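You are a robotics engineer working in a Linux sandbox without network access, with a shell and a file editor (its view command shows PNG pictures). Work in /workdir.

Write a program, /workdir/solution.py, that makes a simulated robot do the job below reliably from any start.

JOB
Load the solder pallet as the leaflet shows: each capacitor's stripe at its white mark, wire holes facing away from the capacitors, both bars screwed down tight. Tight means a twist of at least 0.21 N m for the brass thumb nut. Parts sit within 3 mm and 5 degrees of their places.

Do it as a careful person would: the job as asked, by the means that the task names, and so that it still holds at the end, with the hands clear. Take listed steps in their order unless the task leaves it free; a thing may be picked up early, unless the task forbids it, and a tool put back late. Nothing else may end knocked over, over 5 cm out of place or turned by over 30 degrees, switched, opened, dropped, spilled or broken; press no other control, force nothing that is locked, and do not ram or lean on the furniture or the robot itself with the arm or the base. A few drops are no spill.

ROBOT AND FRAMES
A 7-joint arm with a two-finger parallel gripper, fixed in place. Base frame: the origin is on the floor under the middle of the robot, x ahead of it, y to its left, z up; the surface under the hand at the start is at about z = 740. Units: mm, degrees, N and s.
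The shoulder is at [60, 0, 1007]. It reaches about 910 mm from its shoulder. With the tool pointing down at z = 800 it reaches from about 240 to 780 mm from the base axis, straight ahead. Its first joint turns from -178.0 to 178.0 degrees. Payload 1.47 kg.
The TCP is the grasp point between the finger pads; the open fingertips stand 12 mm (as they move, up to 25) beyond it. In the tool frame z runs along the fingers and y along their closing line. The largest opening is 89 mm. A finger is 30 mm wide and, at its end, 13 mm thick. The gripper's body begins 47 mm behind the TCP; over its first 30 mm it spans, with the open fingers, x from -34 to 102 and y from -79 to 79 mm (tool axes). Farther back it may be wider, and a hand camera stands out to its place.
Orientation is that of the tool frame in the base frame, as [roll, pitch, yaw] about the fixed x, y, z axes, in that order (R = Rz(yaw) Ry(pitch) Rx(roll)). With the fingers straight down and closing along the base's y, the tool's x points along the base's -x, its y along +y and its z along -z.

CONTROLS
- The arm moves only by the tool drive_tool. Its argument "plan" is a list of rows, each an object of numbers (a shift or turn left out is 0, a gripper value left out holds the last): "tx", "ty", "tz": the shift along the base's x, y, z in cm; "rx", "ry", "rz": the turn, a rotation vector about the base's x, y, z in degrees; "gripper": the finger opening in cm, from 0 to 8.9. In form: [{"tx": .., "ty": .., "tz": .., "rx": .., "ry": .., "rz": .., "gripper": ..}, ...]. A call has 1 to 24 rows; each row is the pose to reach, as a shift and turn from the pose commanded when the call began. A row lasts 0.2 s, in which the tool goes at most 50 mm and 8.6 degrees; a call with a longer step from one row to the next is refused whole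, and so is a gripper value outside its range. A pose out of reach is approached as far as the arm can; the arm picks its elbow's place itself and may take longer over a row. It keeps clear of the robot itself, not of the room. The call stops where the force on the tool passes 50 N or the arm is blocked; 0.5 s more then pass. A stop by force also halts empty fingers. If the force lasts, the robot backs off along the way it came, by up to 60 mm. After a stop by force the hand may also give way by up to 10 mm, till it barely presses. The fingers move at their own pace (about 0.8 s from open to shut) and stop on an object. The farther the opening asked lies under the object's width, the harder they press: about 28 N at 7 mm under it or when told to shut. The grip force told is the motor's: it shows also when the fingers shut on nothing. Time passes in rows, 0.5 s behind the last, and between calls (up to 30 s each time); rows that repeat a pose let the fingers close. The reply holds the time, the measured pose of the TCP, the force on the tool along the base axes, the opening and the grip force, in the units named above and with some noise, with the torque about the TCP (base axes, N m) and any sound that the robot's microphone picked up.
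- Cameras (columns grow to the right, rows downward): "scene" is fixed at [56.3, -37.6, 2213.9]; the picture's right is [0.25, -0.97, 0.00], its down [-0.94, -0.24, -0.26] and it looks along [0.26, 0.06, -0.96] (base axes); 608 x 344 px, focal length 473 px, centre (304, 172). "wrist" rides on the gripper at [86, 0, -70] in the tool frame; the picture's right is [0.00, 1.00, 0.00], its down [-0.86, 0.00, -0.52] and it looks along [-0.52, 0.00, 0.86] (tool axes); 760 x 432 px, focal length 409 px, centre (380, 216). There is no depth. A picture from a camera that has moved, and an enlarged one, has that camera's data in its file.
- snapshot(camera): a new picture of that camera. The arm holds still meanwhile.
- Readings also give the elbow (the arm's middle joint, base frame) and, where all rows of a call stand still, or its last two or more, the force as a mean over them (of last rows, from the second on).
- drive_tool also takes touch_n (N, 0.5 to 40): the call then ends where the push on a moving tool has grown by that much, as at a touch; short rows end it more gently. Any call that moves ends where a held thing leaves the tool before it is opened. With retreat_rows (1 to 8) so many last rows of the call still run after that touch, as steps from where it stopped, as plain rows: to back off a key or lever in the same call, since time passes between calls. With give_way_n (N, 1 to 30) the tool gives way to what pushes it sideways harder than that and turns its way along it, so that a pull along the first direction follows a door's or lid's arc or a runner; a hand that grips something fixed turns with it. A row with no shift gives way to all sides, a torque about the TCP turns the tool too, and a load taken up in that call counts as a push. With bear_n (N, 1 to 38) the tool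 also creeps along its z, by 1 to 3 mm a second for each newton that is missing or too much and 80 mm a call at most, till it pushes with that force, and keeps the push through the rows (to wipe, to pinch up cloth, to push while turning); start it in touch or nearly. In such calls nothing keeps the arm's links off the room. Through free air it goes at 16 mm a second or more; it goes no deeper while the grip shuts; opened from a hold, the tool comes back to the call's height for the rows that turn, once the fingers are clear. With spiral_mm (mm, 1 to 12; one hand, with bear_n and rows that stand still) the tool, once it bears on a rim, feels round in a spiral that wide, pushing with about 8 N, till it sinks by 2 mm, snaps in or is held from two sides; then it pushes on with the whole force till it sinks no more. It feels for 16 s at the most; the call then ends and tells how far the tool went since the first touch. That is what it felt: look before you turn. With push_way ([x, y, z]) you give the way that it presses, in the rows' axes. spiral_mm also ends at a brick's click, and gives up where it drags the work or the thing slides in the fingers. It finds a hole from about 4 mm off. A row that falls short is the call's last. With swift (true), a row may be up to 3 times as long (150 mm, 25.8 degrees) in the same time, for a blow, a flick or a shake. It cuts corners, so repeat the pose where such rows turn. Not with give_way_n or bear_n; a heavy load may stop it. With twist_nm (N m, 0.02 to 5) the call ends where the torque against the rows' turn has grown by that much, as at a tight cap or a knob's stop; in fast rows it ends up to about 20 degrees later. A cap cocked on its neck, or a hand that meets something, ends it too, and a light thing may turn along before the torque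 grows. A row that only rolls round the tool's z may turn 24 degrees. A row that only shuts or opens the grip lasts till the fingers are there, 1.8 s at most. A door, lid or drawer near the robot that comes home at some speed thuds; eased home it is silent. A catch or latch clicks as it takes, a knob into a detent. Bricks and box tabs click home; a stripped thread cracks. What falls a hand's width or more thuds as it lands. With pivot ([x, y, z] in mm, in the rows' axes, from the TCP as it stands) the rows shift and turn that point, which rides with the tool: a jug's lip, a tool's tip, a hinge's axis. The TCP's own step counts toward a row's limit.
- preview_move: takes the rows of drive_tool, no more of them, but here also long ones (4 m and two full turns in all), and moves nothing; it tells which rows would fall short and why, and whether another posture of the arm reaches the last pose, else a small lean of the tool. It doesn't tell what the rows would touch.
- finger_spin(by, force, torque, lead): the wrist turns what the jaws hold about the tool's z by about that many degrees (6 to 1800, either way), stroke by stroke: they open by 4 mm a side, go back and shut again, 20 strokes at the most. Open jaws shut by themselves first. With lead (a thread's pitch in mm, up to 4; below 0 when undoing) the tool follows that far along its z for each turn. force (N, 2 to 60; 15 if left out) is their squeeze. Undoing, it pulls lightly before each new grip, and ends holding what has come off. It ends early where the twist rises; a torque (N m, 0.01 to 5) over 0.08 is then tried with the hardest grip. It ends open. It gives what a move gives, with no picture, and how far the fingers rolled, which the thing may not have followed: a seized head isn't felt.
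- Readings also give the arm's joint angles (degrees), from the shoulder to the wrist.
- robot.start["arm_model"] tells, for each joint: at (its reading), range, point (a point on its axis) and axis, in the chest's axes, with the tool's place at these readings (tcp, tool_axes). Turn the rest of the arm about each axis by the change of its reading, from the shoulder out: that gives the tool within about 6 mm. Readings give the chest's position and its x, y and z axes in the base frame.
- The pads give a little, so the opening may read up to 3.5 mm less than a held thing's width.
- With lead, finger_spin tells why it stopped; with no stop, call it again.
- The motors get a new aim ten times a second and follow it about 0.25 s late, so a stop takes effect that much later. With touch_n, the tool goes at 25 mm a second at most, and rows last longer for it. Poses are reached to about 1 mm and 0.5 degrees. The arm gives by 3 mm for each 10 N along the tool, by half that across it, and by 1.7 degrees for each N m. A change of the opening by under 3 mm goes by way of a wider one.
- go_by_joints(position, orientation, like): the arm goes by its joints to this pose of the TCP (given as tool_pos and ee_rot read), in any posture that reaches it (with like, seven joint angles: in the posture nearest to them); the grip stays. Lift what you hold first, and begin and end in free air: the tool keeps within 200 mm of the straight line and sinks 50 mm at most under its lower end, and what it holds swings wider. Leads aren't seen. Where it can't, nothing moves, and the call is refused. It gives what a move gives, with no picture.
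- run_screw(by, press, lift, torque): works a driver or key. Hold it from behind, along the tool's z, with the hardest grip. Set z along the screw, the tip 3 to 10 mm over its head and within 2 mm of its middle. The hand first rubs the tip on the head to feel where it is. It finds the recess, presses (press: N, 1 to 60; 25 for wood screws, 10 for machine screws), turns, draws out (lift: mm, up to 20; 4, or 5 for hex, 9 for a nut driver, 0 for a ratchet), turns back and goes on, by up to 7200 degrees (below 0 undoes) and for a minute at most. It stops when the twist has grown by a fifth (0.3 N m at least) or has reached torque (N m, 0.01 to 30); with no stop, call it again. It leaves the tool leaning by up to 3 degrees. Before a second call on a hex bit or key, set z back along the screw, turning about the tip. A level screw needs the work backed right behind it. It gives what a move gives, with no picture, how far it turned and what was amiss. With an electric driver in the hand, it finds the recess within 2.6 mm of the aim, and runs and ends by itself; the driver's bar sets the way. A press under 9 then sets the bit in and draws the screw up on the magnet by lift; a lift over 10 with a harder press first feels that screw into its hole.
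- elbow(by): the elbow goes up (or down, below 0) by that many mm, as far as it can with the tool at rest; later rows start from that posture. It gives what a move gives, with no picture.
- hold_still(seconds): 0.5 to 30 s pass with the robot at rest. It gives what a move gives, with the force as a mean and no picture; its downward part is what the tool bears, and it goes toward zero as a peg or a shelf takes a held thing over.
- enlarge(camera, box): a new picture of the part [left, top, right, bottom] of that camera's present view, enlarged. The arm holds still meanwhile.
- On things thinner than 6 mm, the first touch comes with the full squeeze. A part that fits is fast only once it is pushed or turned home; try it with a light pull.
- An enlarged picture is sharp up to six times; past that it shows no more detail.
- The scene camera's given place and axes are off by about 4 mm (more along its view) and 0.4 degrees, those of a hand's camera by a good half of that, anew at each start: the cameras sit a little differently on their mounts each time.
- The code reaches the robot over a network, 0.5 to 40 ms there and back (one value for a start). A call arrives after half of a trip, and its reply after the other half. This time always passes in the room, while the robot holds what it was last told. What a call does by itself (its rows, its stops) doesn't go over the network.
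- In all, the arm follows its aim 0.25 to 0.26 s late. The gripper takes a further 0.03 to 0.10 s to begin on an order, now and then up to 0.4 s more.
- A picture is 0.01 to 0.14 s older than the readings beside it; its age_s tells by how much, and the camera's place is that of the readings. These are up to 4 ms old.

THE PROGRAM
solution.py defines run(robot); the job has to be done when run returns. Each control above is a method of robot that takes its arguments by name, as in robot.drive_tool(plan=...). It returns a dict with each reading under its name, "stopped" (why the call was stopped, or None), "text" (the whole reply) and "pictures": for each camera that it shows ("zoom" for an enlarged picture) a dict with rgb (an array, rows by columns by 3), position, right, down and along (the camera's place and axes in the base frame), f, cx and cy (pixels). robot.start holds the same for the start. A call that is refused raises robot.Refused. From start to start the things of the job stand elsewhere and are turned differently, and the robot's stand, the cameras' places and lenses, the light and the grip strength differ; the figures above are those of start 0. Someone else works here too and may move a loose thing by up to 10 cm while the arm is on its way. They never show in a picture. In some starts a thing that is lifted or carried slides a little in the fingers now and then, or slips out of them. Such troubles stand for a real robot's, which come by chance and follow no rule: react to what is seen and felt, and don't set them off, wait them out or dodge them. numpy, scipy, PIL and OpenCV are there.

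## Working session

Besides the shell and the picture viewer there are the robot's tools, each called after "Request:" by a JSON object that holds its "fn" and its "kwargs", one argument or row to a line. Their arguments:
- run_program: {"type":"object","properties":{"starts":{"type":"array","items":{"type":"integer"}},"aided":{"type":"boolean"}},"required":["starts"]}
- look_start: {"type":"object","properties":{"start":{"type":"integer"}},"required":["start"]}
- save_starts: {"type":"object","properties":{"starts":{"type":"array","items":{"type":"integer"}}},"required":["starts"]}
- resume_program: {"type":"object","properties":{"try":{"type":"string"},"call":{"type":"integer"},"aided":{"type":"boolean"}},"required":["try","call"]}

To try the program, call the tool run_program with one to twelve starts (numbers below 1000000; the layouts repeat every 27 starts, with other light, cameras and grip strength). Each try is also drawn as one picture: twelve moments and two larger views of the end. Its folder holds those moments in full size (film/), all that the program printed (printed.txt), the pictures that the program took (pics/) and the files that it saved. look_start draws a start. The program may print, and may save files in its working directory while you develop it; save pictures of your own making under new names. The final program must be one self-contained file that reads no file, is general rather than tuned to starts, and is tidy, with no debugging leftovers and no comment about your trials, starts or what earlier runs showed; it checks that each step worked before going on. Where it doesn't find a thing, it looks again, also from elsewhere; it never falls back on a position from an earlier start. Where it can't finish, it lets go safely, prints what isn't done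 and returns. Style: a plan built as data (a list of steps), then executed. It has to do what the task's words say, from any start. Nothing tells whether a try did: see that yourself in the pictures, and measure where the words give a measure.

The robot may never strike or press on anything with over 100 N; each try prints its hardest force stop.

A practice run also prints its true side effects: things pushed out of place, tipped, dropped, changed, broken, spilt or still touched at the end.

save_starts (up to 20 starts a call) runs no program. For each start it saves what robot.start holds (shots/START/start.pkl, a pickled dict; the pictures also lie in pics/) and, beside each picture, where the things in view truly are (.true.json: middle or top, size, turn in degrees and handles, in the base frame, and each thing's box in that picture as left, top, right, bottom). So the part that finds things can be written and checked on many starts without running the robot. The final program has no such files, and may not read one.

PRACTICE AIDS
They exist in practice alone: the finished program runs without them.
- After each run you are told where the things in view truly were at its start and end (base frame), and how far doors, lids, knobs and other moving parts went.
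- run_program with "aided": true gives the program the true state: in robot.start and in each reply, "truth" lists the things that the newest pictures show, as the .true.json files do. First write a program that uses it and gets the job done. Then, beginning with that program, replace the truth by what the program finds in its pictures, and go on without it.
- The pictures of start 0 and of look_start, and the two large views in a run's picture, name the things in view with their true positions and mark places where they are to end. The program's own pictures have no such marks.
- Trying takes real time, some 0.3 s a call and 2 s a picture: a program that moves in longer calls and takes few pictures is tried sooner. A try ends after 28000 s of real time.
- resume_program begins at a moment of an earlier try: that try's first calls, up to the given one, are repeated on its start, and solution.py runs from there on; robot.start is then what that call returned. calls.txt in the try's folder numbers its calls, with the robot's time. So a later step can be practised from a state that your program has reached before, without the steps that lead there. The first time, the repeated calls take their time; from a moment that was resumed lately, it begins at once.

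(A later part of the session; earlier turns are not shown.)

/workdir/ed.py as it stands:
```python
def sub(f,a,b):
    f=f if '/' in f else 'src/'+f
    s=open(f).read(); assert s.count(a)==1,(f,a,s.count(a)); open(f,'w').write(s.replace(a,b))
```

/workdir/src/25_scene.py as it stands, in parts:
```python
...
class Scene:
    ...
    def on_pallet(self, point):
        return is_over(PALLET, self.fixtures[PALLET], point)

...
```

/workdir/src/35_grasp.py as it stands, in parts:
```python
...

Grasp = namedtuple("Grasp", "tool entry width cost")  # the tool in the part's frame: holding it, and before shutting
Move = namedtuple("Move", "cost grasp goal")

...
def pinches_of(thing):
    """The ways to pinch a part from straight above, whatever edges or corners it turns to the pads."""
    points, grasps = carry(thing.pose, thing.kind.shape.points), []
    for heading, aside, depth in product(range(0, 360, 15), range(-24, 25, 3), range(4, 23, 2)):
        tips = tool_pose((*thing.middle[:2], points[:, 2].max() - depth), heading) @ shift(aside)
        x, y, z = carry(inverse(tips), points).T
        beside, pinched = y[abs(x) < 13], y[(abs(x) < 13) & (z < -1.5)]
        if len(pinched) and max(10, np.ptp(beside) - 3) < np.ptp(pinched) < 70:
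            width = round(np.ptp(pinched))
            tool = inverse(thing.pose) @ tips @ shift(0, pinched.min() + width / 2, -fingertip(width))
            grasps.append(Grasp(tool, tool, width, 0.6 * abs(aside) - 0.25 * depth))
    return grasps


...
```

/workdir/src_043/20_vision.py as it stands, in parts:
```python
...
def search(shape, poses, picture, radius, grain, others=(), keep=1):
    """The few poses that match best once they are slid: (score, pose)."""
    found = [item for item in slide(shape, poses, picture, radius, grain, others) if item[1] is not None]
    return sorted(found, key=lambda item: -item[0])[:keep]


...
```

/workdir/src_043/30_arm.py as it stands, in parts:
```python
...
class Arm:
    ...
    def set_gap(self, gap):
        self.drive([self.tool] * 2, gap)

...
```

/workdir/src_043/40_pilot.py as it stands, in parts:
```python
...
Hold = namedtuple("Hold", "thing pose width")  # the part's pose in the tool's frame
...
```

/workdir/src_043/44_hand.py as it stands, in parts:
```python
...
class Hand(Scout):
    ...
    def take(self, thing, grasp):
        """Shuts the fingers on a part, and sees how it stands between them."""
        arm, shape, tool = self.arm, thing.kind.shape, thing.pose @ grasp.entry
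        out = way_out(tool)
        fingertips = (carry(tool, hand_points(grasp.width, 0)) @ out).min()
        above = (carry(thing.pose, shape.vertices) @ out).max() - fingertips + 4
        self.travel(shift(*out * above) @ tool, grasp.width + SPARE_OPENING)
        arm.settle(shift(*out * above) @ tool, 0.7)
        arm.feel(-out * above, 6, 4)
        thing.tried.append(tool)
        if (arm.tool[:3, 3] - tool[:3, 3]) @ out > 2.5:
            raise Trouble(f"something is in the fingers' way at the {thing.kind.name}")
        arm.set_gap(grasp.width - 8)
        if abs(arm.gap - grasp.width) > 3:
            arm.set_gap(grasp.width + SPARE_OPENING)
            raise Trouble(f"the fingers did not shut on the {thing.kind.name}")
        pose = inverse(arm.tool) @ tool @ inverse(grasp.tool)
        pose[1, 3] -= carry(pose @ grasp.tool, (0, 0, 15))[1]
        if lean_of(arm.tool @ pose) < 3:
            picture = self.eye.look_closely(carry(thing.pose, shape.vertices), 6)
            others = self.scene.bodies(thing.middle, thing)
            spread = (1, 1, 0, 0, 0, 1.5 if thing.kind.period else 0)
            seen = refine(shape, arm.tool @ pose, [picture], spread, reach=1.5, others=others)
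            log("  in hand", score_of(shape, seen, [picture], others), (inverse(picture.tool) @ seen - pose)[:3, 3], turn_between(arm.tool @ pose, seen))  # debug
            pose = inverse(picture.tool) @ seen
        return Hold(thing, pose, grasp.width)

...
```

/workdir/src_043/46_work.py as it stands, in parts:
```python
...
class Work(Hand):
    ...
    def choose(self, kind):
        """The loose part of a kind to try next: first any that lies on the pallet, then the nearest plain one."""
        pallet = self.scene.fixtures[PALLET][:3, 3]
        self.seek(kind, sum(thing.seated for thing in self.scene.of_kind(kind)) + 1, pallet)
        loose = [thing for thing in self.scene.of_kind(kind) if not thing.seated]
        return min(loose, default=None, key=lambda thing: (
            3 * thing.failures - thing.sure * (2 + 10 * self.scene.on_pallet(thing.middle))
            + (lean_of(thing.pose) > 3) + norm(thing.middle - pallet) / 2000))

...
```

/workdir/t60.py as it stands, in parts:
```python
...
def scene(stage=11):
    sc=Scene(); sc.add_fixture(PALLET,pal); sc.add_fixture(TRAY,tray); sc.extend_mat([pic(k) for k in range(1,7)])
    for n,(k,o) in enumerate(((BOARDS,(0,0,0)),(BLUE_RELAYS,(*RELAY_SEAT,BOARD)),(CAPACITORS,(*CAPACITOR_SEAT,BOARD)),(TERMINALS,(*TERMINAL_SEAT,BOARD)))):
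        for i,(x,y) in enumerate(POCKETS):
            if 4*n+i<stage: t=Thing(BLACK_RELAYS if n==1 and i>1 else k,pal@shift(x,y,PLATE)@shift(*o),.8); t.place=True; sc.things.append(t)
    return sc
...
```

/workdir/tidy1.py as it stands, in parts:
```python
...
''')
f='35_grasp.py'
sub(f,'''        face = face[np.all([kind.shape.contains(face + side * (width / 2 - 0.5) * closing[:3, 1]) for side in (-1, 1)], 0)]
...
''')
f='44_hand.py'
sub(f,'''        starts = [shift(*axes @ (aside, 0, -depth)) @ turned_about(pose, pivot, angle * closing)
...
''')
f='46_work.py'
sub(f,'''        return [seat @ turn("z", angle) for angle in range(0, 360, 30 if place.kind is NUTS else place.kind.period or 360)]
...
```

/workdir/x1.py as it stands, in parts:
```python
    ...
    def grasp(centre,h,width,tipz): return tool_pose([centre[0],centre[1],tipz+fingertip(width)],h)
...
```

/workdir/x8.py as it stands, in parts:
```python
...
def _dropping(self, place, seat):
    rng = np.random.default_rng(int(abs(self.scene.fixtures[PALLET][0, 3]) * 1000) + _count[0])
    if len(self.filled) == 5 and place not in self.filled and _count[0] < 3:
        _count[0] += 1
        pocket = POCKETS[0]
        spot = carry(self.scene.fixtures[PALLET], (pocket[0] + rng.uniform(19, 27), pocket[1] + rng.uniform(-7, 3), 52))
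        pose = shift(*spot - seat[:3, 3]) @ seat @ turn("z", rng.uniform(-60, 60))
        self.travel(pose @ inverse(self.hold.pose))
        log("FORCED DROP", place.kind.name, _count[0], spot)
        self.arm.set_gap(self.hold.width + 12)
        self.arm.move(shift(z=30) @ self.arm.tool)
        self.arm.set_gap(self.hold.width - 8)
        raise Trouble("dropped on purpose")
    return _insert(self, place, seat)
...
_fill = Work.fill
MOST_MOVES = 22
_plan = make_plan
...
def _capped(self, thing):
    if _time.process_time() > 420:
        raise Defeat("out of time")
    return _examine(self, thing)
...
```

Request:
{"fn": "run_program", "kwargs": {
  "starts": [253,254,256,259,261,264],
  "aided": true
}}

```text
start 253: the program ran to its end; ended at 1206 s after 601 calls; force stops 0; side effects: none; picture: runs/044_start253/film.png
truly, at the start (base frame, mm): small circuit board middle [334.0, -287.0, 753.0], turned -89.0 degrees; small circuit board middle [474.0, -288.0, 753.0], turned -80.0 degrees; small circuit board middle [440.0, -125.0, 753.0], turned -103.0 degrees; blue power relay middle [290.0, 551.0, 755.0], turned -98.0 degrees; blue power relay middle [644.0, 304.0, 755.0], turned 84.0 degrees; black power relay middle [418.0, 559.0, 755.0], turned 23.0 degrees; black power relay middle [540.0, 563.0, 755.0], turned -107.0 degrees; capacitor middle [553.0, 411.0, 767.0], turned -70.0 degrees; capacitor middle [492.0, 411.0, 767.0], turned -125.0 degrees; capacitor middle [407.0, 421.0, 767.0], turned 91.0 degrees; capacitor middle [322.0, 424.0, 767.0], turned 122.0 degrees; terminal block middle [281.0, 334.0, 750.0], turned 106.0 degrees; terminal block middle [653.0, 380.0, 750.0], turned 177.0 degrees; terminal block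 middle [649.0, 136.0, 750.0], turned -143.0 degrees; terminal block middle [275.0, 251.0, 750.0], turned -105.0 degrees; hold-down bar middle [705.0, -210.0, 746.0], turned 1.0 degrees
truly, at the end (base frame, mm): small circuit board middle [334.0, -287.0, 753.0], turned -89.0 degrees; small circuit board middle [483.0, 51.0, 764.0], turned -90.0 degrees; small circuit board middle [474.0, -288.0, 753.0], turned -80.0 degrees; small circuit board middle [482.0, 189.0, 764.0], turned -90.0 degrees; blue power relay middle [290.0, 551.0, 755.0], turned -98.0 degrees; blue power relay middle [483.0, 228.0, 768.0], turned -90.0 degrees; black power relay middle [418.0, 559.0, 755.0], turned 23.0 degrees; black power relay middle [540.0, 563.0, 755.0], turned -107.0 degrees; capacitor middle [554.0, 411.0, 767.0], turned -70.0 degrees; capacitor middle [500.0, 150.0, 768.0], turned -90.0 degrees; capacitor middle [407.0, 421.0, 767.0], turned 91.0 degrees; capacitor middle [322.0, 424.0, 767.0], turned 122.0 degrees; terminal block middle [560.0, -202.0, 747.0], turned 39.0 degrees; terminal block middle [458.0, 13.0, 763.0], turned -90.0 degrees; terminal block middle [629.0, 29.0, 750.0], turned 60.0 degrees; terminal block middle [457.0, 151.0, 763.0], turned -90.0 degrees

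start 254: the program ran to its end; ended at 1038 s after 503 calls; force stops 0; side effects: none; picture: runs/044_start254/film.png
truly, at the start (base frame, mm): small circuit board middle [313.0, -507.0, 753.0], turned -76.0 degrees; small circuit board middle [328.0, -303.0, 753.0], turned -100.0 degrees; small circuit board middle [442.0, -422.0, 753.0], turned -94.0 degrees; small circuit board middle [444.0, -271.0, 753.0], turned -80.0 degrees; blue power relay middle [285.0, 398.0, 755.0], turned -115.0 degrees; blue power relay middle [573.0, 397.0, 755.0], turned 85.0 degrees; black power relay middle [353.0, 335.0, 767.0], turned -179.0 degrees; black power relay middle [412.0, 256.0, 767.0], turned -94.0 degrees; capacitor middle [579.0, 134.0, 755.0], turned -87.0 degrees; capacitor middle [534.0, 310.0, 767.0], turned 3.0 degrees; capacitor middle [501.0, 263.0, 767.0], turned -71.0 degrees; capacitor middle [364.0, 199.0, 767.0], turned 127.0 degrees; terminal block middle [264.0, 153.0, 750.0], turned -38.0 degrees; terminal block middle [621.0, 132.0, 750.0], turned -13.0 degrees; terminal block middle [357.0, 415.0, 750.0], turned -47.0 degrees; terminal block middle [671.0, -95.0, 750.0], turned 18.0 degrees
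truly, at the end (base frame, mm): small circuit board middle [313.0, -507.0, 753.0], turned -76.0 degrees; small circuit board middle [483.0, -99.0, 764.0], turned -90.0 degrees; small circuit board middle [442.0, -422.0, 753.0], turned -94.0 degrees; small circuit board middle [484.0, 40.0, 764.0], turned -90.0 degrees; blue power relay middle [285.0, 398.0, 755.0], turned -115.0 degrees; blue power relay middle [483.0, 77.0, 768.0], turned -90.0 degrees; black power relay middle [353.0, 335.0, 767.0], turned -179.0 degrees; black power relay middle [412.0, 256.0, 767.0], turned -94.0 degrees; capacitor middle [502.0, 0.0, 768.0], turned -91.0 degrees; capacitor middle [534.0, 310.0, 767.0], turned 3.0 degrees; capacitor middle [501.0, 263.0, 767.0], turned -71.0 degrees; capacitor middle [364.0, 199.0, 767.0], turned 127.0 degrees; terminal block middle [495.0, -363.0, 750.0], turned -37.0 degrees; terminal block middle [458.0, -137.0, 763.0], turned -90.0 degrees; terminal block middle [459.0, 1.0, 763.0], turned -90.0 degrees; terminal block middle [470.0, -229.0, 747.0], turned 0.0 degrees

start 256: the program ran to its end; ended at 879 s after 480 calls; force stops 0; side effects: none; picture: runs/044_start256/film.png
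truly, at the start (base frame, mm): small circuit board middle [371.0, -490.0, 753.0], turned 79.0 degrees; small circuit board middle [382.0, -335.0, 753.0], turned -77.0 degrees; small circuit board middle [508.0, -510.0, 753.0], turned -87.0 degrees; small circuit board middle [501.0, -316.0, 753.0], turned -90.0 degrees; blue power relay middle [389.0, 373.0, 755.0], turned 43.0 degrees; blue power relay middle [705.0, 75.0, 755.0], turned -41.0 degrees; black power relay middle [451.0, 284.0, 767.0], turned -180.0 degrees; black power relay middle [510.0, 353.0, 755.0], turned -93.0 degrees; capacitor middle [583.0, 281.0, 767.0], turned -105.0 degrees; capacitor middle [560.0, 209.0, 767.0], turned 12.0 degrees; capacitor middle [510.0, 198.0, 767.0], turned 155.0 degrees; capacitor middle [420.0, 142.0, 767.0], turned -92.0 degrees; terminal block middle [309.0, 206.0, 750.0], turned -85.0 degrees; terminal block middle [686.0, 300.0, 750.0], turned 13.0 degrees; terminal block middle [613.0, 350.0, 750.0], turned -51.0 degrees; terminal block middle [488.0, 153.0, 762.0], turned -72.0 degrees
truly, at the end (base frame, mm): small circuit board middle [371.0, -490.0, 753.0], turned 79.0 degrees; small circuit board middle [533.0, -149.0, 764.0], turned -90.0 degrees; small circuit board middle [508.0, -510.0, 753.0], turned -87.0 degrees; small circuit board middle [534.0, -12.0, 764.0], turned -90.0 degrees; blue power relay middle [389.0, 373.0, 755.0], turned 43.0 degrees; blue power relay middle [533.0, 27.0, 768.0], turned 90.0 degrees; black power relay middle [451.0, 284.0, 767.0], turned 180.0 degrees; black power relay middle [510.0, 353.0, 755.0], turned -93.0 degrees; capacitor middle [583.0, 281.0, 767.0], turned -105.0 degrees; capacitor middle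 [560.0, 209.0, 767.0], turned 12.0 degrees; capacitor middle [510.0, 198.0, 767.0], turned 155.0 degrees; capacitor middle [552.0, -51.0, 768.0], turned -91.0 degrees; terminal block middle [500.0, -310.0, 753.0], turned -163.0 degrees; terminal block middle [508.0, -189.0, 763.0], turned -89.0 degrees; terminal block middle [613.0, 350.0, 750.0], turned -51.0 degrees; terminal block middle [509.0, -50.0, 763.0], turned -90.0 degrees

start 259: the program ran to its end; ended at 1436 s after 663 calls; force stops 0; side effects: none; picture: runs/044_start259/film.png
truly, at the start (base frame, mm): small circuit board middle [338.0, -393.0, 753.0], turned -93.0 degrees; small circuit board middle [444.0, -404.0, 753.0], turned -90.0 degrees; small circuit board middle [432.0, -249.0, 753.0], turned -98.0 degrees; blue power relay middle [280.0, 452.0, 755.0], turned -23.0 degrees; blue power relay middle [653.0, 429.0, 755.0], turned 120.0 degrees; black power relay middle [401.0, 384.0, 767.0], turned -180.0 degrees; black power relay middle [671.0, 277.0, 755.0], turned -30.0 degrees; capacitor middle [527.0, 262.0, 767.0], turned -142.0 degrees; capacitor middle [492.0, 311.0, 767.0], turned -125.0 degrees; capacitor middle [460.0, 256.0, 767.0], turned -115.0 degrees; capacitor middle [358.0, 223.0, 767.0], turned -76.0 degrees; terminal block middle [497.0, 447.0, 750.0], turned 176.0 degrees; terminal block middle [581.0, -33.0, 750.0], turned 118.0 degrees; terminal block middle [268.0, 363.0, 750.0], turned -147.0 degrees; terminal block middle [289.0, 231.0, 750.0], turned 129.0 degrees; hold-down bar middle [619.0, -306.0, 746.0], turned -15.0 degrees
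truly, at the end (base frame, mm): small circuit board middle [338.0, -393.0, 753.0], turned -93.0 degrees; small circuit board middle [484.0, 89.0, 764.0], turned -90.0 degrees; small circuit board middle [444.0, -404.0, 753.0], turned -90.0 degrees; small circuit board middle [483.0, -50.0, 764.0], turned -90.0 degrees; blue power relay middle [484.0, 127.0, 768.0], turned 90.0 degrees; blue power relay middle [653.0, 429.0, 755.0], turned 120.0 degrees; black power relay middle [401.0, 384.0, 767.0], turned 180.0 degrees; black power relay middle [671.0, 277.0, 755.0], turned -30.0 degrees; capacitor middle [527.0, 262.0, 767.0], turned -142.0 degrees; capacitor middle [492.0, 311.0, 767.0], turned -125.0 degrees; capacitor middle [460.0, 256.0, 767.0], turned -115.0 degrees; capacitor middle [502.0, 50.0, 768.0], turned -90.0 degrees; terminal block middle [480.0, 64.0, 762.0], turned -90.0 degrees; terminal block middle [458.0, 50.0, 763.0], turned -90.0 degrees; terminal block middle [630.0, 50.0, 753.0], turned 14.0 degrees; terminal block middle [450.0, -190.0, 750.0], turned 31.0 degrees
Stopped: no terminal block could be put on the far right board.
Not done: put a terminal block on the far right board; take the hand away.

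start 261: the program ran to its end; ended at 1970 s after 971 calls; force stops 0; side effects: none; picture: runs/044_start261/film.png
truly, at the start (base frame, mm): small circuit board middle [370.0, -408.0, 753.0], turned -70.0 degrees; small circuit board middle [375.0, -143.0, 753.0], turned 1.0 degrees; small circuit board middle [491.0, -357.0, 753.0], turned -95.0 degrees; small circuit board middle [492.0, -170.0, 753.0], turned -87.0 degrees; blue power relay middle [517.0, 520.0, 755.0], turned -93.0 degrees; blue power relay middle [585.0, 440.0, 767.0], turned 89.0 degrees; black power relay middle [435.0, 520.0, 755.0], turned 21.0 degrees; black power relay middle [706.0, 400.0, 755.0], turned 91.0 degrees; capacitor middle [597.0, 356.0, 767.0], turned -69.0 degrees; capacitor middle [527.0, 297.0, 767.0], turned 94.0 degrees; capacitor middle [443.0, 355.0, 767.0], turned 167.0 degrees; capacitor middle [320.0, 341.0, 755.0], turned -104.0 degrees; terminal block middle [732.0, 311.0, 750.0], turned -7.0 degrees; terminal block middle [608.0, 402.0, 762.0], turned -1.0 degrees; terminal block middle [419.0, 299.0, 762.0], turned -20.0 degrees; terminal block middle [608.0, 499.0, 750.0], turned -52.0 degrees
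truly, at the end (base frame, mm): small circuit board middle [370.0, -408.0, 753.0], turned -70.0 degrees; small circuit board middle [534.0, 140.0, 764.0], turned -90.0 degrees; small circuit board middle [491.0, -357.0, 753.0], turned -95.0 degrees; small circuit board middle [533.0, 1.0, 764.0], turned -90.0 degrees; blue power relay middle [517.0, 520.0, 755.0], turned -93.0 degrees; blue power relay middle [533.0, 178.0, 768.0], turned -90.0 degrees; black power relay middle [435.0, 520.0, 755.0], turned 21.0 degrees; black power relay middle [706.0, 400.0, 755.0], turned 91.0 degrees; capacitor middle [597.0, 356.0, 767.0], turned -69.0 degrees; capacitor middle [540.0, -211.0, 755.0], turned 119.0 degrees; capacitor middle [443.0, 355.0, 767.0], turned 167.0 degrees; capacitor middle [320.0, 341.0, 755.0], turned -104.0 degrees; terminal block middle [521.0, -261.0, 747.0], turned -180.0 degrees; terminal block middle [513.0, -139.0, 747.0], turned 0.0 degrees; terminal block middle [491.0, -200.0, 750.0], turned 1.0 degrees; terminal block middle [659.0, 1.0, 747.0], turned 60.0 degrees
Stopped: no terminal block could be put on the far right board.
Not done: put a terminal block on the far right board; take the hand away.

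start 264: the program ran to its end; ended at 1174 s after 649 calls; force stops 0; side effects: none; picture: runs/044_start264/film.png
truly, at the start (base frame, mm): small circuit board middle [385.0, -417.0, 753.0], turned -85.0 degrees; small circuit board middle [363.0, -272.0, 753.0], turned 3.0 degrees; small circuit board middle [498.0, -415.0, 753.0], turned -89.0 degrees; small circuit board middle [497.0, -259.0, 753.0], turned -88.0 degrees; blue power relay middle [414.0, 257.0, 767.0], turned -159.0 degrees; blue power relay middle [745.0, 228.0, 755.0], turned -3.0 degrees; black power relay middle [461.0, 429.0, 755.0], turned -42.0 degrees; black power relay middle [616.0, 184.0, 767.0], turned 71.0 degrees; capacitor middle [639.0, 133.0, 755.0], turned -34.0 degrees; capacitor middle [568.0, 267.0, 767.0], turned -18.0 degrees; capacitor middle [470.0, 272.0, 767.0], turned 143.0 degrees; capacitor middle [436.0, 199.0, 767.0], turned 114.0 degrees; terminal block middle [327.0, 409.0, 750.0], turned 150.0 degrees; terminal block middle [328.0, 292.0, 750.0], turned -174.0 degrees; terminal block middle [566.0, 325.0, 762.0], turned 176.0 degrees; terminal block middle [655.0, 264.0, 762.0], turned 31.0 degrees
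truly, at the end (base frame, mm): small circuit board middle [385.0, -417.0, 753.0], turned -85.0 degrees; small circuit board middle [534.0, -99.0, 764.0], turned -90.0 degrees; small circuit board middle [498.0, -415.0, 753.0], turned -89.0 degrees; small circuit board middle [533.0, 39.0, 764.0], turned -90.0 degrees; blue power relay middle [534.0, 78.0, 768.0], turned 90.0 degrees; blue power relay middle [745.0, 228.0, 755.0], turned -3.0 degrees; black power relay middle [461.0, 429.0, 755.0], turned -42.0 degrees; black power relay middle [616.0, 184.0, 767.0], turned 71.0 degrees; capacitor middle [552.0, 0.0, 768.0], turned -90.0 degrees; capacitor middle [568.0, 267.0, 767.0], turned -18.0 degrees; capacitor middle [470.0, 272.0, 767.0], turned 143.0 degrees; capacitor middle [436.0, 199.0, 767.0], turned 114.0 degrees; terminal block middle [509.0, -137.0, 763.0], turned -90.0 degrees; terminal block middle [681.0, 71.0, 747.0], turned 60.0 degrees; terminal block middle [501.0, -319.0, 747.0], turned 90.0 degrees; terminal block middle [509.0, 1.0, 763.0], turned -90.0 degrees
```

```bash
cd /workdir; cp final_043.py solution.py; for s in 253 254 256 259 261 264; do echo "== $s: drops $(grep -c 'FORCED DROP' runs/044_start$s/log.txt) pinches $(grep -c PINCHES runs/044_start$s/log.txt) rooms $(grep -c '^ROOM' runs/044_start$s/log.txt) aside $(grep -c '^ASIDE' runs/044_start$s/log.txt)"; grep '^TROUBLE' runs/044_start$s/log.txt | sort | uniq -c; done; for s in 259 261; do echo "==== $s"; sed -n '/FORCED DROP/,$p' runs/044_start$s/log.txt | grep "FORCED\|TROUBLE\|ROOM\|ASIDE\|PINCH\|REFILL\|  move\|FAILED" | cut -c1-150 | tail -42; done
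```

```text
== 253: drops 3 pinches 7 rooms 5 aside 11
      3 TROUBLE dropped on purpose
      2 TROUBLE the fingers did not shut on the terminal block
      1 TROUBLE the terminal block has slipped out
      5 TROUBLE there is no way to take the terminal block
== 254: drops 3 pinches 4 rooms 5 aside 6
      3 TROUBLE dropped on purpose
      1 TROUBLE the terminal block has slipped out
      2 TROUBLE the terminal block is not where it was seen
      4 TROUBLE there is no way to take the terminal block
== 256: drops 3 pinches 0 rooms 3 aside 5
      3 TROUBLE dropped on purpose
      1 TROUBLE something is in the fingers' way at the capacitor
      1 TROUBLE the arm was stopped in row 11: the held thing left the tool; the commanded pose is now the measured one
      1 TROUBLE the fingers did not shut on the board
== 259: drops 3 pinches 7 rooms 5 aside 12
      3 TROUBLE dropped on purpose
      2 TROUBLE something is in the fingers' way at the terminal block
      3 TROUBLE the fingers did not shut on the terminal block
      1 TROUBLE the terminal block is not where it was seen
      3 TROUBLE there is no way to take the terminal block
== 261: drops 3 pinches 1 rooms 6 aside 15
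      3 TROUBLE dropped on purpose
      2 TROUBLE something is in the fingers' way at the terminal block
      1 TROUBLE the arm was stopped in row 3: the held thing left the tool; the commanded pose is now the measured one
      3 TROUBLE the fingers did not shut on the terminal block
      3 TROUBLE there is no way to take the terminal block
== 264: drops 3 pinches 0 rooms 3 aside 9
      3 TROUBLE dropped on purpose
      1 TROUBLE something is in the fingers' way at the terminal block
      1 TROUBLE the fingers did not shut on the capacitor
      2 TROUBLE there is no way to take the terminal block
==== 259
  move 0.30 14 (449.2 -270.0 773.3 | 0.1 lean 0.0) -> (457.4 -88.3 785.9 | -90.1 lean 0.0)
FORCED DROP terminal block 3 [484.97  66.94 792.  ]
TROUBLE dropped on purpose
ROOM terminal block (477.1 59.4 770.9 | -96.7 lean 0.0) ['terminal block', 'capacitor']
ASIDE capacitor (501.4 49.9 752.6 | -88.7 lean 0.0) the far left board
  move 2.94 22 (510.2 45.1 790.9 | 151.3 lean 0.0) -> (455.0 -261.3 778.3 | -120.0 lean 0.0)
  move 1.75 22 (506.3 47.4 790.9 | 150.5 lean 0.0) -> (452.5 -265.7 778.3 | -120.0 lean 0.0)
ASIDE terminal block (477.1 59.4 770.9 | -96.7 lean 0.0) None
  move 26.16 14 (479.0 75.8 794.3 | -96.7 lean 45.0) -> (605.8 -144.3 779.6 | -120.0 lean 30.0)
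TROUBLE there is no way to take the terminal block
ASIDE terminal block (487.1 59.3 767.9 | -91.6 lean 51.9) None
TROUBLE there is no way to take the terminal block
ROOM terminal block (487.1 58.5 767.9 | -91.5 lean 51.9) ['terminal block']
PINCHES 2318
PINCHES 2318
ASIDE terminal block (457.7 49.6 752.6 | -90.4 lean 0.0) the far left board
  move 4.68 26 (451.9 49.6 787.1 | -0.4 lean 10.0) -> (617.2 -115.1 774.5 | -60.0 lean 10.0)
  move 4.32 26 (451.6 50.0 787.1 | -0.2 lean 10.0) -> (617.2 -115.1 774.5 | -60.0 lean 10.0)
ASIDE terminal block (487.1 58.5 767.9 | -91.5 lean 51.9) None
PINCHES 2318
  move 32.24 28 (479.8 58.3 784.9 | -105.0 lean 0.0) -> (599.8 0.6 772.3 | 15.0 lean 0.0)
PINCHES 2308
  move 32.00 28 (479.8 58.1 784.9 | -105.0 lean 0.0) -> (600.2 0.6 772.3 | -15.0 lean 0.0)
TROUBLE the fingers did not shut on the terminal block
ASIDE terminal block (487.0 58.4 767.9 | -91.1 lean 51.9) None
PINCHES 2308
  move 32.17 28 (479.9 58.1 784.9 | 75.0 lean 0.0) -> (599.4 0.6 772.3 | -135.0 lean 0.0)
PINCHES 2126
  move 31.86 29 (481.4 59.3 784.5 | -90.0 lean 0.0) -> (600.0 -0.0 771.4 | 30.0 lean 0.0)
TROUBLE the fingers did not shut on the terminal block
ROOM terminal block (620.1 -119.5 740.0 | -150.0 lean 0.0) []
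REFILL capacitor the far left board
  move 5.17 22 (450.4 -271.0 780.3 | 60.0 lean 0.0) -> (501.3 49.7 792.9 | -30.0 lean 0.0)
  move 5.00 22 (449.5 -270.6 780.3 | 60.8 lean 0.0) -> (501.3 49.7 792.9 | -30.0 lean 0.0)
REFILL terminal block the far left board
  move 5.40 26 (617.6 -115.2 773.2 | -60.0 lean 0.0) -> (453.2 50.4 785.8 | 0.1 lean 0.0)
  move 5.25 26 (617.3 -115.8 773.2 | -60.3 lean 0.0) -> (453.2 50.4 785.8 | 0.1 lean 0.0)
PINCHES 2126
  move 45.76 25 (500.2 50.0 780.7 | -30.0 lean 0.0) -> (459.3 -251.1 767.6 | 60.0 lean 0.0)
TROUBLE the terminal block is not where it was seen
TROUBLE there is no way to take the terminal block
FAILED Traceback (most recent call last):
==== 261
  move 2.13 22 (495.5 -216.6 778.3 | -147.3 lean 0.0) -> (554.3 96.3 790.9 | 134.8 lean 0.0)
TROUBLE there is no way to take the terminal block
PINCHES 2190
  move 42.48 30 (533.0 134.0 784.4 | 90.0 lean 0.0) -> (489.3 -202.0 773.7 | 90.0 lean 0.0)
  move 30.40 26 (526.1 136.9 790.6 | 87.6 lean 21.0) -> (490.0 -200.2 771.8 | 90.0 lean 20.0)
TROUBLE something is in the fingers' way at the terminal block
ROOM terminal block (530.5 127.9 765.9 | -179.2 lean 91.3) ['terminal block', 'capacitor', 'blue relay']
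ASIDE terminal block (504.8 99.6 752.6 | 90.7 lean 0.0) None
  move 3.70 26 (499.0 99.6 787.1 | 0.7 lean 10.0) -> (490.0 -214.0 774.5 | -90.0 lean 10.0)
  move 30.35 26 (518.0 100.7 794.4 | -178.4 lean 58.6) -> (490.0 -199.9 772.1 | 90.0 lean 0.0)
ASIDE capacitor (550.8 101.0 754.6 | 16.1 lean 8.5) None
  move 1.06 22 (552.3 95.6 792.4 | 136.4 lean 8.5) -> (530.0 -190.0 778.3 | -150.0 lean 0.0)
  move 0.62 22 (552.2 95.5 792.4 | 135.3 lean 8.5) -> (530.0 -190.0 778.3 | -150.0 lean 0.0)
ASIDE terminal block (530.5 127.9 765.9 | -179.2 lean 91.3) None
  move 17.65 26 (526.3 111.7 791.6 | -90.6 lean 13.0) -> (520.0 -265.4 773.4 | -90.0 lean 10.0)
  move 33.50 26 (520.3 124.3 793.4 | 78.7 lean 36.4) -> (520.0 -253.5 778.0 | 90.0 lean 30.0)
REFILL capacitor the far left board
  move 0.72 22 (531.2 -189.4 778.3 | 120.0 lean 0.0) -> (550.5 100.7 790.9 | -60.0 lean 0.0)
  move 0.41 22 (531.4 -189.2 778.3 | -162.3 lean 0.0) -> (550.5 100.7 790.9 | 120.0 lean 0.0)
REFILL terminal block the far left board
  move 11.22 26 (489.1 -232.3 770.8 | -90.0 lean 30.0) -> (490.0 -180.3 771.0 | -90.0 lean 45.0)
  move 10.56 26 (489.5 -198.8 771.3 | 89.2 lean 30.1) -> (490.0 -180.3 771.0 | -90.0 lean 45.0)
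  move 1.32 14 (491.2 -201.0 773.3 | 0.0 lean 0.0) -> (507.3 100.7 785.9 | -90.0 lean 0.0)
  move 0.80 14 (491.3 -196.9 773.3 | 0.5 lean 0.0) -> (507.3 100.7 785.9 | -90.0 lean 0.0)
  move 20.09 26 (612.8 503.0 776.5 | 38.1 lean 10.0) -> (490.0 -194.4 776.5 | 90.0 lean 10.0)
  move 23.12 26 (611.8 502.2 781.4 | 38.0 lean 10.0) -> (490.0 -195.2 781.4 | 90.0 lean 10.0)
  move 0.77 14 (491.5 -202.2 773.3 | 0.0 lean 0.0) -> (507.4 -37.2 785.9 | -90.2 lean 0.0)
  move 0.30 14 (491.1 -201.5 773.3 | 0.3 lean 0.0) -> (507.4 -37.2 785.9 | -90.2 lean 0.0)
FORCED DROP terminal block 3 [535.98 112.18 792.  ]
TROUBLE dropped on purpose
TROUBLE there is no way to take the terminal block
ROOM terminal block (537.6 105.6 761.9 | -97.4 lean 89.8) ['terminal block', 'capacitor']
ASIDE terminal block (507.7 101.0 752.6 | -89.9 lean 0.0) the far left board
  move 4.38 26 (497.7 101.0 785.8 | 0.1 lean 0.0) -> (490.0 -209.9 773.2 | 90.0 lean 0.0)
  move 4.00 26 (497.9 101.3 785.8 | -0.1 lean 0.0) -> (490.0 -209.9 773.2 | 90.0 lean 0.0)
ASIDE capacitor (550.9 100.8 752.6 | -88.7 lean 0.0) the far left board
  move 3.51 22 (550.9 100.8 797.9 | 91.3 lean 0.0) -> (540.0 -210.0 785.3 | -60.0 lean 0.0)
  move 3.50 22 (551.6 100.3 797.9 | 91.5 lean 0.0) -> (540.0 -210.0 785.3 | -60.0 lean 0.0)
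ASIDE terminal block (537.6 105.6 761.9 | -97.4 lean 89.8) None
  move 15.46 20 (527.6 106.3 785.2 | -97.5 lean 1.6) -> (661.9 3.6 769.8 | 60.0 lean 10.0)
  move 15.68 20 (528.1 106.2 785.2 | 83.4 lean 1.6) -> (661.9 3.6 769.8 | -120.0 lean 10.0)
FAILED Traceback (most recent call last):
```

```bash
cd /workdir; for s in 253 254 259 261; do echo "==== $s"; python - $s <<'E'
import sys,re
L=open(f'runs/044_start{sys.argv[1]}/log.txt').read().splitlines()
i=0
while i<len(L):
    if L[i].startswith('  move') and float(L[i].split()[1])>28 and 'lean 0.0) ->' in L[i]:
        j=i+1; out=[]
        while j<len(L) and not L[j].startswith('  move') and j<i+60:
            l=L[j]
            if 'drive_tool' in l: out.append('g'+re.search(r'gap (\S+)',l)[1][:-1])
            elif l.startswith(('TROUBLE','  study','  hold','  SLID')): out.append('\n     '+l[:125])
            j+=1
        if len(out)>3: print(L[i][:75],'\n   ',' '.join(o for k,o in enumerate(out) if k==0 or o!=out[k-1]))
    i+=1
E
done
```

```text
==== 253
  move 31.00 29 (478.5 155.6 785.5 | 75.0 lean 0.0) -> (560.0 -200.0 772.2  
    g36.7 g22.8 g36.5 
     TROUBLE the fingers did not shut on the terminal block g36.5 g88.8
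  move 31.17 25 (478.4 155.7 785.6 | 90.0 lean 0.0) -> (560.0 -200.0 772.4  
    g88.8 g59.5 g88.7 
       study terminal block 0.63 (489.0 155.7 768.0 | -99.4 lean 56.1) free 0.88 (488.1 155.8 769.3 | -100.6 lean 49.2)
  move 30.71 28 (480.7 156.5 784.7 | -90.0 lean 0.0) -> (560.0 -199.9 771.6 
    g35.9 g20.1 g36.5 
     TROUBLE the fingers did not shut on the terminal block g36.5 g88.4
  move 32.80 21 (482.1 157.2 785.7 | 90.0 lean 0.0) -> (561.8 -197.1 772.6  
    g29.7 g18.2 g15.5 
     TROUBLE the terminal block has slipped out g15.5 g88.8
==== 254
  move 45.30 27 (459.4 2.1 785.5 | 15.0 lean 0.0) -> (464.3 -288.8 772.4 |  
    g34.5 g34.8 g34.4 g28.6 
       hold 0.67 0.84 0.55 [-0.04 -0.44  0.21] [-0.    1.05  0.  ] was [-0.29 -0.53 -0.8  25.35  0.96 -0.21 -0.2   4.14 -0.06 -0.8 g28.6 g35.2
  move 41.00 28 (460.8 7.6 785.8 | 30.0 lean 0.0) -> (435.7 -305.3 772.5 |  
    g35.5 g25.8 g23.2 
     TROUBLE the terminal block has slipped out g23.2 g60.5 g89.1 
       study terminal block 0.18 (454.1 -54.0 751.0 | 80.5 lean 0.0) free 0.13 (452.0 -54.4 750.4 | 81.5 lean 6.4) g89.1
==== 259
  move 32.00 28 (479.8 58.1 784.9 | -105.0 lean 0.0) -> (600.2 0.6 772.3 |  
    g35.9 g21.3 g36.1 
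     TROUBLE the fingers did not shut on the terminal block g36.1 g88.6
  move 32.17 28 (479.9 58.1 784.9 | 75.0 lean 0.0) -> (599.4 0.6 772.3 | -1 
    g59.8 g88.8 
       study terminal block 0.58 (488.9 58.3 767.9 | -101.7 lean 51.9) free 0.84 (488.5 58.2 769.5 | -103.4 lean 46.5)
  move 31.86 29 (481.4 59.3 784.5 | -90.0 lean 0.0) -> (600.0 -0.0 771.4 |  
    g37.3 g21.5 g36.1 
     TROUBLE the fingers did not shut on the terminal block g36.1 g88.5
  move 45.76 25 (500.2 50.0 780.7 | -30.0 lean 0.0) -> (459.3 -251.1 767.6  
    g60.2 g88.8 
       study terminal block 0.27 (487.7 47.6 757.9 | -95.4 lean 90.0) free 0.23 (482.7 60.7 761.2 | -58.0 lean 106.9) 
     TROUBLE the terminal block is not where it was seen g88.8 g60.2 g88.7 
       study terminal block 0.44 (470.4 63.7 757.9 | 89.5 lean 90.0) free 0.81 (485.0 63.8 771.2 | -90.3 lean 32.4) 
     TROUBLE there is no way to take the terminal block g88.7
==== 261
  move 42.48 30 (533.0 134.0 784.4 | 90.0 lean 0.0) -> (489.3 -202.0 773.7  
    g59.7 g88.9 
       study terminal block 0.41 (533.9 126.7 762.8 | -175.9 lean 87.5) free 0.81 (530.5 127.9 765.9 | -179.2 lean 91.3)
```

```bash
cd /workdir; export OMP_NUM_THREADS=1 OPENBLAS_NUM_THREADS=1; grep -n "def set_gap" -A12 src/30_arm.py; grep -n "Grasp(" src/*.py | cut -c1-170
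python - <<'E'
from ed import sub
sub('35_grasp.py','''Grasp = namedtuple("Grasp", "tool entry width cost")  # the tool in the part's frame: holding it, and before shutting
''','''# The tool in the part's frame, holding it and before shutting; in a pinch the part may turn, so its width is a guess.
Grasp = namedtuple("Grasp", "tool entry width cost pinch", defaults=[False])
''')
sub('35_grasp.py','''0.6 * abs(aside) - 0.25 * depth))''','''0.6 * abs(aside) - 0.25 * depth, pinch=True))''')
sub('44_hand.py','''        arm.set_gap(grasp.width - 8)
        if abs(arm.gap - grasp.width) > 3:
''','''        arm.set_gap(0 if grasp.pinch else grasp.width - 8)
        width = max(arm.gap, 12) if grasp.pinch else grasp.width
        if abs(arm.gap - width) > 3:
''')
sub('44_hand.py','''        return Hold(thing, pose, grasp.width)''','''        return Hold(thing, pose, width)''')
sub('46_work.py','''(2 + 10 * self.scene.on_pallet(thing.middle))''','''(2 + 19 * self.scene.on_pallet(thing.middle))''')
E
grep -n "hold.width\|, width = self.hold\|Hold" src/*.py | cut -c1-160
sed -i 's/_count\[0\] < 3/_count[0] < 2/; s/^MOST_MOVES = 22/MOST_MOVES = 26/; s/process_time() > 420/process_time() > 360/' x8.py
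python build.py x8.py; python chk.py | grep -v "unused local"
```

```text
181:    def set_gap(self, gap):
182-        self.drive([self.tool] * 2, gap)
183-
184-    def reaches(self, *goals):
185-        poses = self.route(goals, 200, 40)
186-        return len(poses) > 24 or "would fall short" not in self.call("preview_move", plan=rows_for(poses, self.tool))
src/35_grasp.py:58:                    grasps.append(Grasp(frame @ offset, tilted @ offset, width, cost))
src/35_grasp.py:72:            grasps.append(Grasp(tool, tool, width, 0.6 * abs(aside) - 0.25 * depth))
src/44_hand.py:142:        grasps = [Grasp(inverse(pose), None, width, 0)]
src/46_work.py:236:        self.take(thing, Grasp(inverse(thing.pose) @ tool, inverse(thing.pose) @ tool, NUT_WIDTH, 0))
src/40_pilot.py:8:Hold = namedtuple("Hold", "thing pose width")  # the part's pose in the tool's frame
src/44_hand.py:88:        return Hold(thing, pose, width)
src/44_hand.py:95:        return self.hold is not None and abs(self.arm.gap - self.hold.width) < 4
src/44_hand.py:99:        thing, pose, width = self.hold
src/44_hand.py:112:            thing.pose, self.hold = seen, Hold(thing, inverse(picture.tool) @ seen, width)
src/44_hand.py:118:        thing, pose, width = self.hold
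src/44_hand.py:141:        thing, pose, width = self.hold
2362 lines
unused {'_pickle', 'run', '_fill'}
unused methods set()
```

Request:
{"fn": "run_program", "kwargs": {
  "starts": [253,254,259,261],
  "aided": true
}}

```text
start 253: the program ran to its end; ended at 835 s after 465 calls; force stops 0; side effects: none; picture: runs/045_start253/film.png
truly, at the start (base frame, mm): small circuit board middle [334.0, -287.0, 753.0], turned -89.0 degrees; small circuit board middle [474.0, -288.0, 753.0], turned -80.0 degrees; small circuit board middle [440.0, -125.0, 753.0], turned -103.0 degrees; blue power relay middle [290.0, 551.0, 755.0], turned -98.0 degrees; blue power relay middle [644.0, 304.0, 755.0], turned 84.0 degrees; black power relay middle [418.0, 559.0, 755.0], turned 23.0 degrees; black power relay middle [540.0, 563.0, 755.0], turned -107.0 degrees; capacitor middle [553.0, 411.0, 767.0], turned -70.0 degrees; capacitor middle [492.0, 411.0, 767.0], turned -125.0 degrees; capacitor middle [407.0, 421.0, 767.0], turned 91.0 degrees; capacitor middle [322.0, 424.0, 767.0], turned 122.0 degrees; terminal block middle [281.0, 334.0, 750.0], turned 106.0 degrees; terminal block middle [653.0, 380.0, 750.0], turned 177.0 degrees; terminal block middle [649.0, 136.0, 750.0], turned -143.0 degrees; terminal block middle [275.0, 251.0, 750.0], turned -105.0 degrees; hold-down bar middle [705.0, -210.0, 746.0], turned 1.0 degrees
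truly, at the end (base frame, mm): small circuit board middle [334.0, -287.0, 753.0], turned -89.0 degrees; small circuit board middle [484.0, 51.0, 764.0], turned -90.0 degrees; small circuit board middle [474.0, -288.0, 753.0], turned -80.0 degrees; small circuit board middle [483.0, 190.0, 764.0], turned -90.0 degrees; blue power relay middle [290.0, 551.0, 755.0], turned -98.0 degrees; blue power relay middle [483.0, 227.0, 768.0], turned -90.0 degrees; black power relay middle [418.0, 559.0, 755.0], turned 23.0 degrees; black power relay middle [540.0, 563.0, 755.0], turned -107.0 degrees; capacitor middle [553.0, 411.0, 767.0], turned -70.0 degrees; capacitor middle [501.0, 151.0, 768.0], turned -89.0 degrees; capacitor middle [407.0, 421.0, 767.0], turned 91.0 degrees; capacitor middle [322.0, 424.0, 767.0], turned 122.0 degrees; terminal block middle [281.0, 334.0, 750.0], turned 106.0 degrees; terminal block middle [459.0, 12.0, 763.0], turned -90.0 degrees; terminal block middle [629.0, 32.0, 747.0], turned -104.0 degrees; terminal block middle [459.0, 151.0, 763.0], turned -90.0 degrees

start 254: the program ran to its end; ended at 1291 s after 670 calls; force stops 0; side effects: none; picture: runs/045_start254/film.png
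truly, at the start (base frame, mm): small circuit board middle [313.0, -507.0, 753.0], turned -76.0 degrees; small circuit board middle [328.0, -303.0, 753.0], turned -100.0 degrees; small circuit board middle [442.0, -422.0, 753.0], turned -94.0 degrees; small circuit board middle [444.0, -271.0, 753.0], turned -80.0 degrees; blue power relay middle [285.0, 398.0, 755.0], turned -115.0 degrees; blue power relay middle [573.0, 397.0, 755.0], turned 85.0 degrees; black power relay middle [353.0, 335.0, 767.0], turned -179.0 degrees; black power relay middle [412.0, 256.0, 767.0], turned -94.0 degrees; capacitor middle [579.0, 134.0, 755.0], turned -87.0 degrees; capacitor middle [534.0, 310.0, 767.0], turned 3.0 degrees; capacitor middle [501.0, 263.0, 767.0], turned -71.0 degrees; capacitor middle [364.0, 199.0, 767.0], turned 127.0 degrees; terminal block middle [264.0, 153.0, 750.0], turned -38.0 degrees; terminal block middle [621.0, 132.0, 750.0], turned -13.0 degrees; terminal block middle [357.0, 415.0, 750.0], turned -47.0 degrees; terminal block middle [671.0, -95.0, 750.0], turned 18.0 degrees
truly, at the end (base frame, mm): small circuit board middle [378.0, -261.0, 753.0], turned -150.0 degrees; small circuit board middle [484.0, -98.0, 764.0], turned -90.0 degrees; small circuit board middle [420.0, -400.0, 753.0], turned -150.0 degrees; small circuit board middle [483.0, 39.0, 764.0], turned -90.0 degrees; blue power relay middle [285.0, 398.0, 755.0], turned -115.0 degrees; blue power relay middle [483.0, 77.0, 768.0], turned 90.0 degrees; black power relay middle [353.0, 335.0, 767.0], turned -179.0 degrees; black power relay middle [412.0, 256.0, 767.0], turned -94.0 degrees; capacitor middle [450.0, -299.0, 755.0], turned -151.0 degrees; capacitor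 middle [534.0, 310.0, 767.0], turned 3.0 degrees; capacitor middle [501.0, 263.0, 767.0], turned -72.0 degrees; capacitor middle [501.0, -1.0, 768.0], turned -90.0 degrees; terminal block middle [630.0, -73.0, 750.0], turned -149.0 degrees; terminal block middle [459.0, -137.0, 763.0], turned -90.0 degrees; terminal block middle [357.0, 415.0, 750.0], turned -47.0 degrees; terminal block middle [458.0, -1.0, 763.0], turned -90.0 degrees

start 259: the program ran to its end; ended at 717 s after 377 calls; force stops 0; side effects: none; picture: runs/045_start259/film.png
truly, at the start (base frame, mm): small circuit board middle [338.0, -393.0, 753.0], turned -93.0 degrees; small circuit board middle [444.0, -404.0, 753.0], turned -90.0 degrees; small circuit board middle [432.0, -249.0, 753.0], turned -98.0 degrees; blue power relay middle [280.0, 452.0, 755.0], turned -23.0 degrees; blue power relay middle [653.0, 429.0, 755.0], turned 120.0 degrees; black power relay middle [401.0, 384.0, 767.0], turned -180.0 degrees; black power relay middle [671.0, 277.0, 755.0], turned -30.0 degrees; capacitor middle [527.0, 262.0, 767.0], turned -142.0 degrees; capacitor middle [492.0, 311.0, 767.0], turned -125.0 degrees; capacitor middle [460.0, 256.0, 767.0], turned -115.0 degrees; capacitor middle [358.0, 223.0, 767.0], turned -76.0 degrees; terminal block middle [497.0, 447.0, 750.0], turned 176.0 degrees; terminal block middle [581.0, -33.0, 750.0], turned 118.0 degrees; terminal block middle [268.0, 363.0, 750.0], turned -147.0 degrees; terminal block middle [289.0, 231.0, 750.0], turned 129.0 degrees; hold-down bar middle [619.0, -306.0, 746.0], turned -15.0 degrees
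truly, at the end (base frame, mm): small circuit board middle [338.0, -393.0, 753.0], turned -93.0 degrees; small circuit board middle [483.0, 89.0, 764.0], turned -90.0 degrees; small circuit board middle [444.0, -404.0, 753.0], turned -90.0 degrees; small circuit board middle [483.0, -49.0, 764.0], turned -90.0 degrees; blue power relay middle [483.0, 127.0, 768.0], turned 90.0 degrees; blue power relay middle [653.0, 429.0, 755.0], turned 120.0 degrees; black power relay middle [401.0, 384.0, 767.0], turned 180.0 degrees; black power relay middle [671.0, 277.0, 755.0], turned -30.0 degrees; capacitor middle [527.0, 262.0, 767.0], turned -142.0 degrees; capacitor middle [492.0, 311.0, 767.0], turned -125.0 degrees; capacitor middle [460.0, 256.0, 767.0], turned -115.0 degrees; capacitor middle [500.0, 50.0, 768.0], turned -90.0 degrees; terminal block middle [497.0, 447.0, 750.0], turned 176.0 degrees; terminal block middle [458.0, 50.0, 763.0], turned -90.0 degrees; terminal block middle [458.0, -88.0, 763.0], turned -90.0 degrees; terminal block middle [451.0, -191.0, 747.0], turned 150.0 degrees

start 261: the program ran to its end; ended at 930 s after 488 calls; force stops 0; side effects: none; picture: runs/045_start261/film.png
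truly, at the start (base frame, mm): small circuit board middle [370.0, -408.0, 753.0], turned -70.0 degrees; small circuit board middle [375.0, -143.0, 753.0], turned 1.0 degrees; small circuit board middle [491.0, -357.0, 753.0], turned -95.0 degrees; small circuit board middle [492.0, -170.0, 753.0], turned -87.0 degrees; blue power relay middle [517.0, 520.0, 755.0], turned -93.0 degrees; blue power relay middle [585.0, 440.0, 767.0], turned 89.0 degrees; black power relay middle [435.0, 520.0, 755.0], turned 21.0 degrees; black power relay middle [706.0, 400.0, 755.0], turned 91.0 degrees; capacitor middle [597.0, 356.0, 767.0], turned -69.0 degrees; capacitor middle [527.0, 297.0, 767.0], turned 94.0 degrees; capacitor middle [443.0, 355.0, 767.0], turned 167.0 degrees; capacitor middle [320.0, 341.0, 755.0], turned -104.0 degrees; terminal block middle [732.0, 311.0, 750.0], turned -7.0 degrees; terminal block middle [608.0, 402.0, 762.0], turned -1.0 degrees; terminal block middle [419.0, 299.0, 762.0], turned -20.0 degrees; terminal block middle [608.0, 499.0, 750.0], turned -52.0 degrees
truly, at the end (base frame, mm): small circuit board middle [370.0, -408.0, 753.0], turned -70.0 degrees; small circuit board middle [534.0, 138.0, 764.0], turned -90.0 degrees; small circuit board middle [491.0, -357.0, 753.0], turned -95.0 degrees; small circuit board middle [534.0, 1.0, 764.0], turned -90.0 degrees; blue power relay middle [517.0, 520.0, 755.0], turned -93.0 degrees; blue power relay middle [533.0, 176.0, 768.0], turned -90.0 degrees; black power relay middle [435.0, 520.0, 755.0], turned 21.0 degrees; black power relay middle [706.0, 400.0, 755.0], turned 91.0 degrees; capacitor middle [597.0, 356.0, 767.0], turned -69.0 degrees; capacitor middle [552.0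, 99.0, 768.0], turned -89.0 degrees; capacitor middle [443.0, 355.0, 767.0], turned 167.0 degrees; capacitor middle [320.0, 341.0, 755.0], turned -104.0 degrees; terminal block middle [530.0, -258.0, 747.0], turned 30.0 degrees; terminal block middle [491.0, -175.0, 747.0], turned 0.0 degrees; terminal block middle [495.0, -201.0, 750.0], turned 1.0 degrees; terminal block middle [509.0, -37.0, 763.0], turned -90.0 degrees
```

```bash
cd /workdir; cp final_043.py solution.py; for s in 253 254 259 261; do d=runs/045_start$s; echo "== $s: drops $(grep -c 'FORCED DROP' $d/log.txt) pinches $(grep -c PINCHES $d/log.txt) rooms $(grep -c '^ROOM' $d/log.txt) aside $(grep -c '^ASIDE' $d/log.txt)"; grep '^TROUBLE' $d/log.txt | sort | uniq -c; python - $s <<'E'
import sys,re
L=open(f'runs/045_start{sys.argv[1]}/log.txt').read().splitlines()
for i in range(len(L)):
    if L[i].startswith('  move') and float(L[i].split()[1])>28 and 'lean 0.0) ->' in L[i]:
        j=i+1; out=[]
        while j<len(L) and not L[j].startswith('  move') and j<i+60:
            l=L[j]
            if 'drive_tool' in l: out.append('g'+re.search(r'gap (\S+)',l)[1][:-3])
            elif l.startswith(('TROUBLE','  SLID')): out.append(l[:80])
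            j+=1
        if len(out)>4: print(L[i][:60],' '.join(o for k,o in enumerate(out) if k==0 or o!=out[k-1]))
E
done
```

```text
== 253: drops 2 pinches 1 rooms 3 aside 7
      2 TROUBLE dropped on purpose
      3 TROUBLE something is in the fingers' way at the terminal block
      1 TROUBLE there is no way to take the terminal block
  move 30.44 30 (476.9 161.2 784.6 | 75.0 lean 0.0) -> (630. g37 g24 g23 g32
== 254: drops 2 pinches 0 rooms 5 aside 8
      2 TROUBLE dropped on purpose
      3 TROUBLE something is in the fingers' way at the terminal block
      2 TROUBLE the arm fell short
      1 TROUBLE the arm was stopped in row 3: the held thing left the tool; the commanded pose is now the measured one
      1 TROUBLE the arm was stopped in row 6: the held thing left the tool; the commanded pose is now the measured one
      1 TROUBLE the board has turned in the fingers
      1 TROUBLE the board is not in the far left pocket
      2 TROUBLE the terminal block is not where it was seen
== 259: drops 2 pinches 0 rooms 1 aside 3
      2 TROUBLE dropped on purpose
      1 TROUBLE the fingers did not shut on the board
== 261: drops 2 pinches 2 rooms 3 aside 3
      2 TROUBLE dropped on purpose
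      2 TROUBLE something is in the fingers' way at the terminal block
      1 TROUBLE the fingers did not shut on the capacitor
      3 TROUBLE there is no way to take the terminal block
  move 45.30 27 (511.0 100.4 784.9 | 15.0 lean 0.0) -> (492. g34 g29 g36
```

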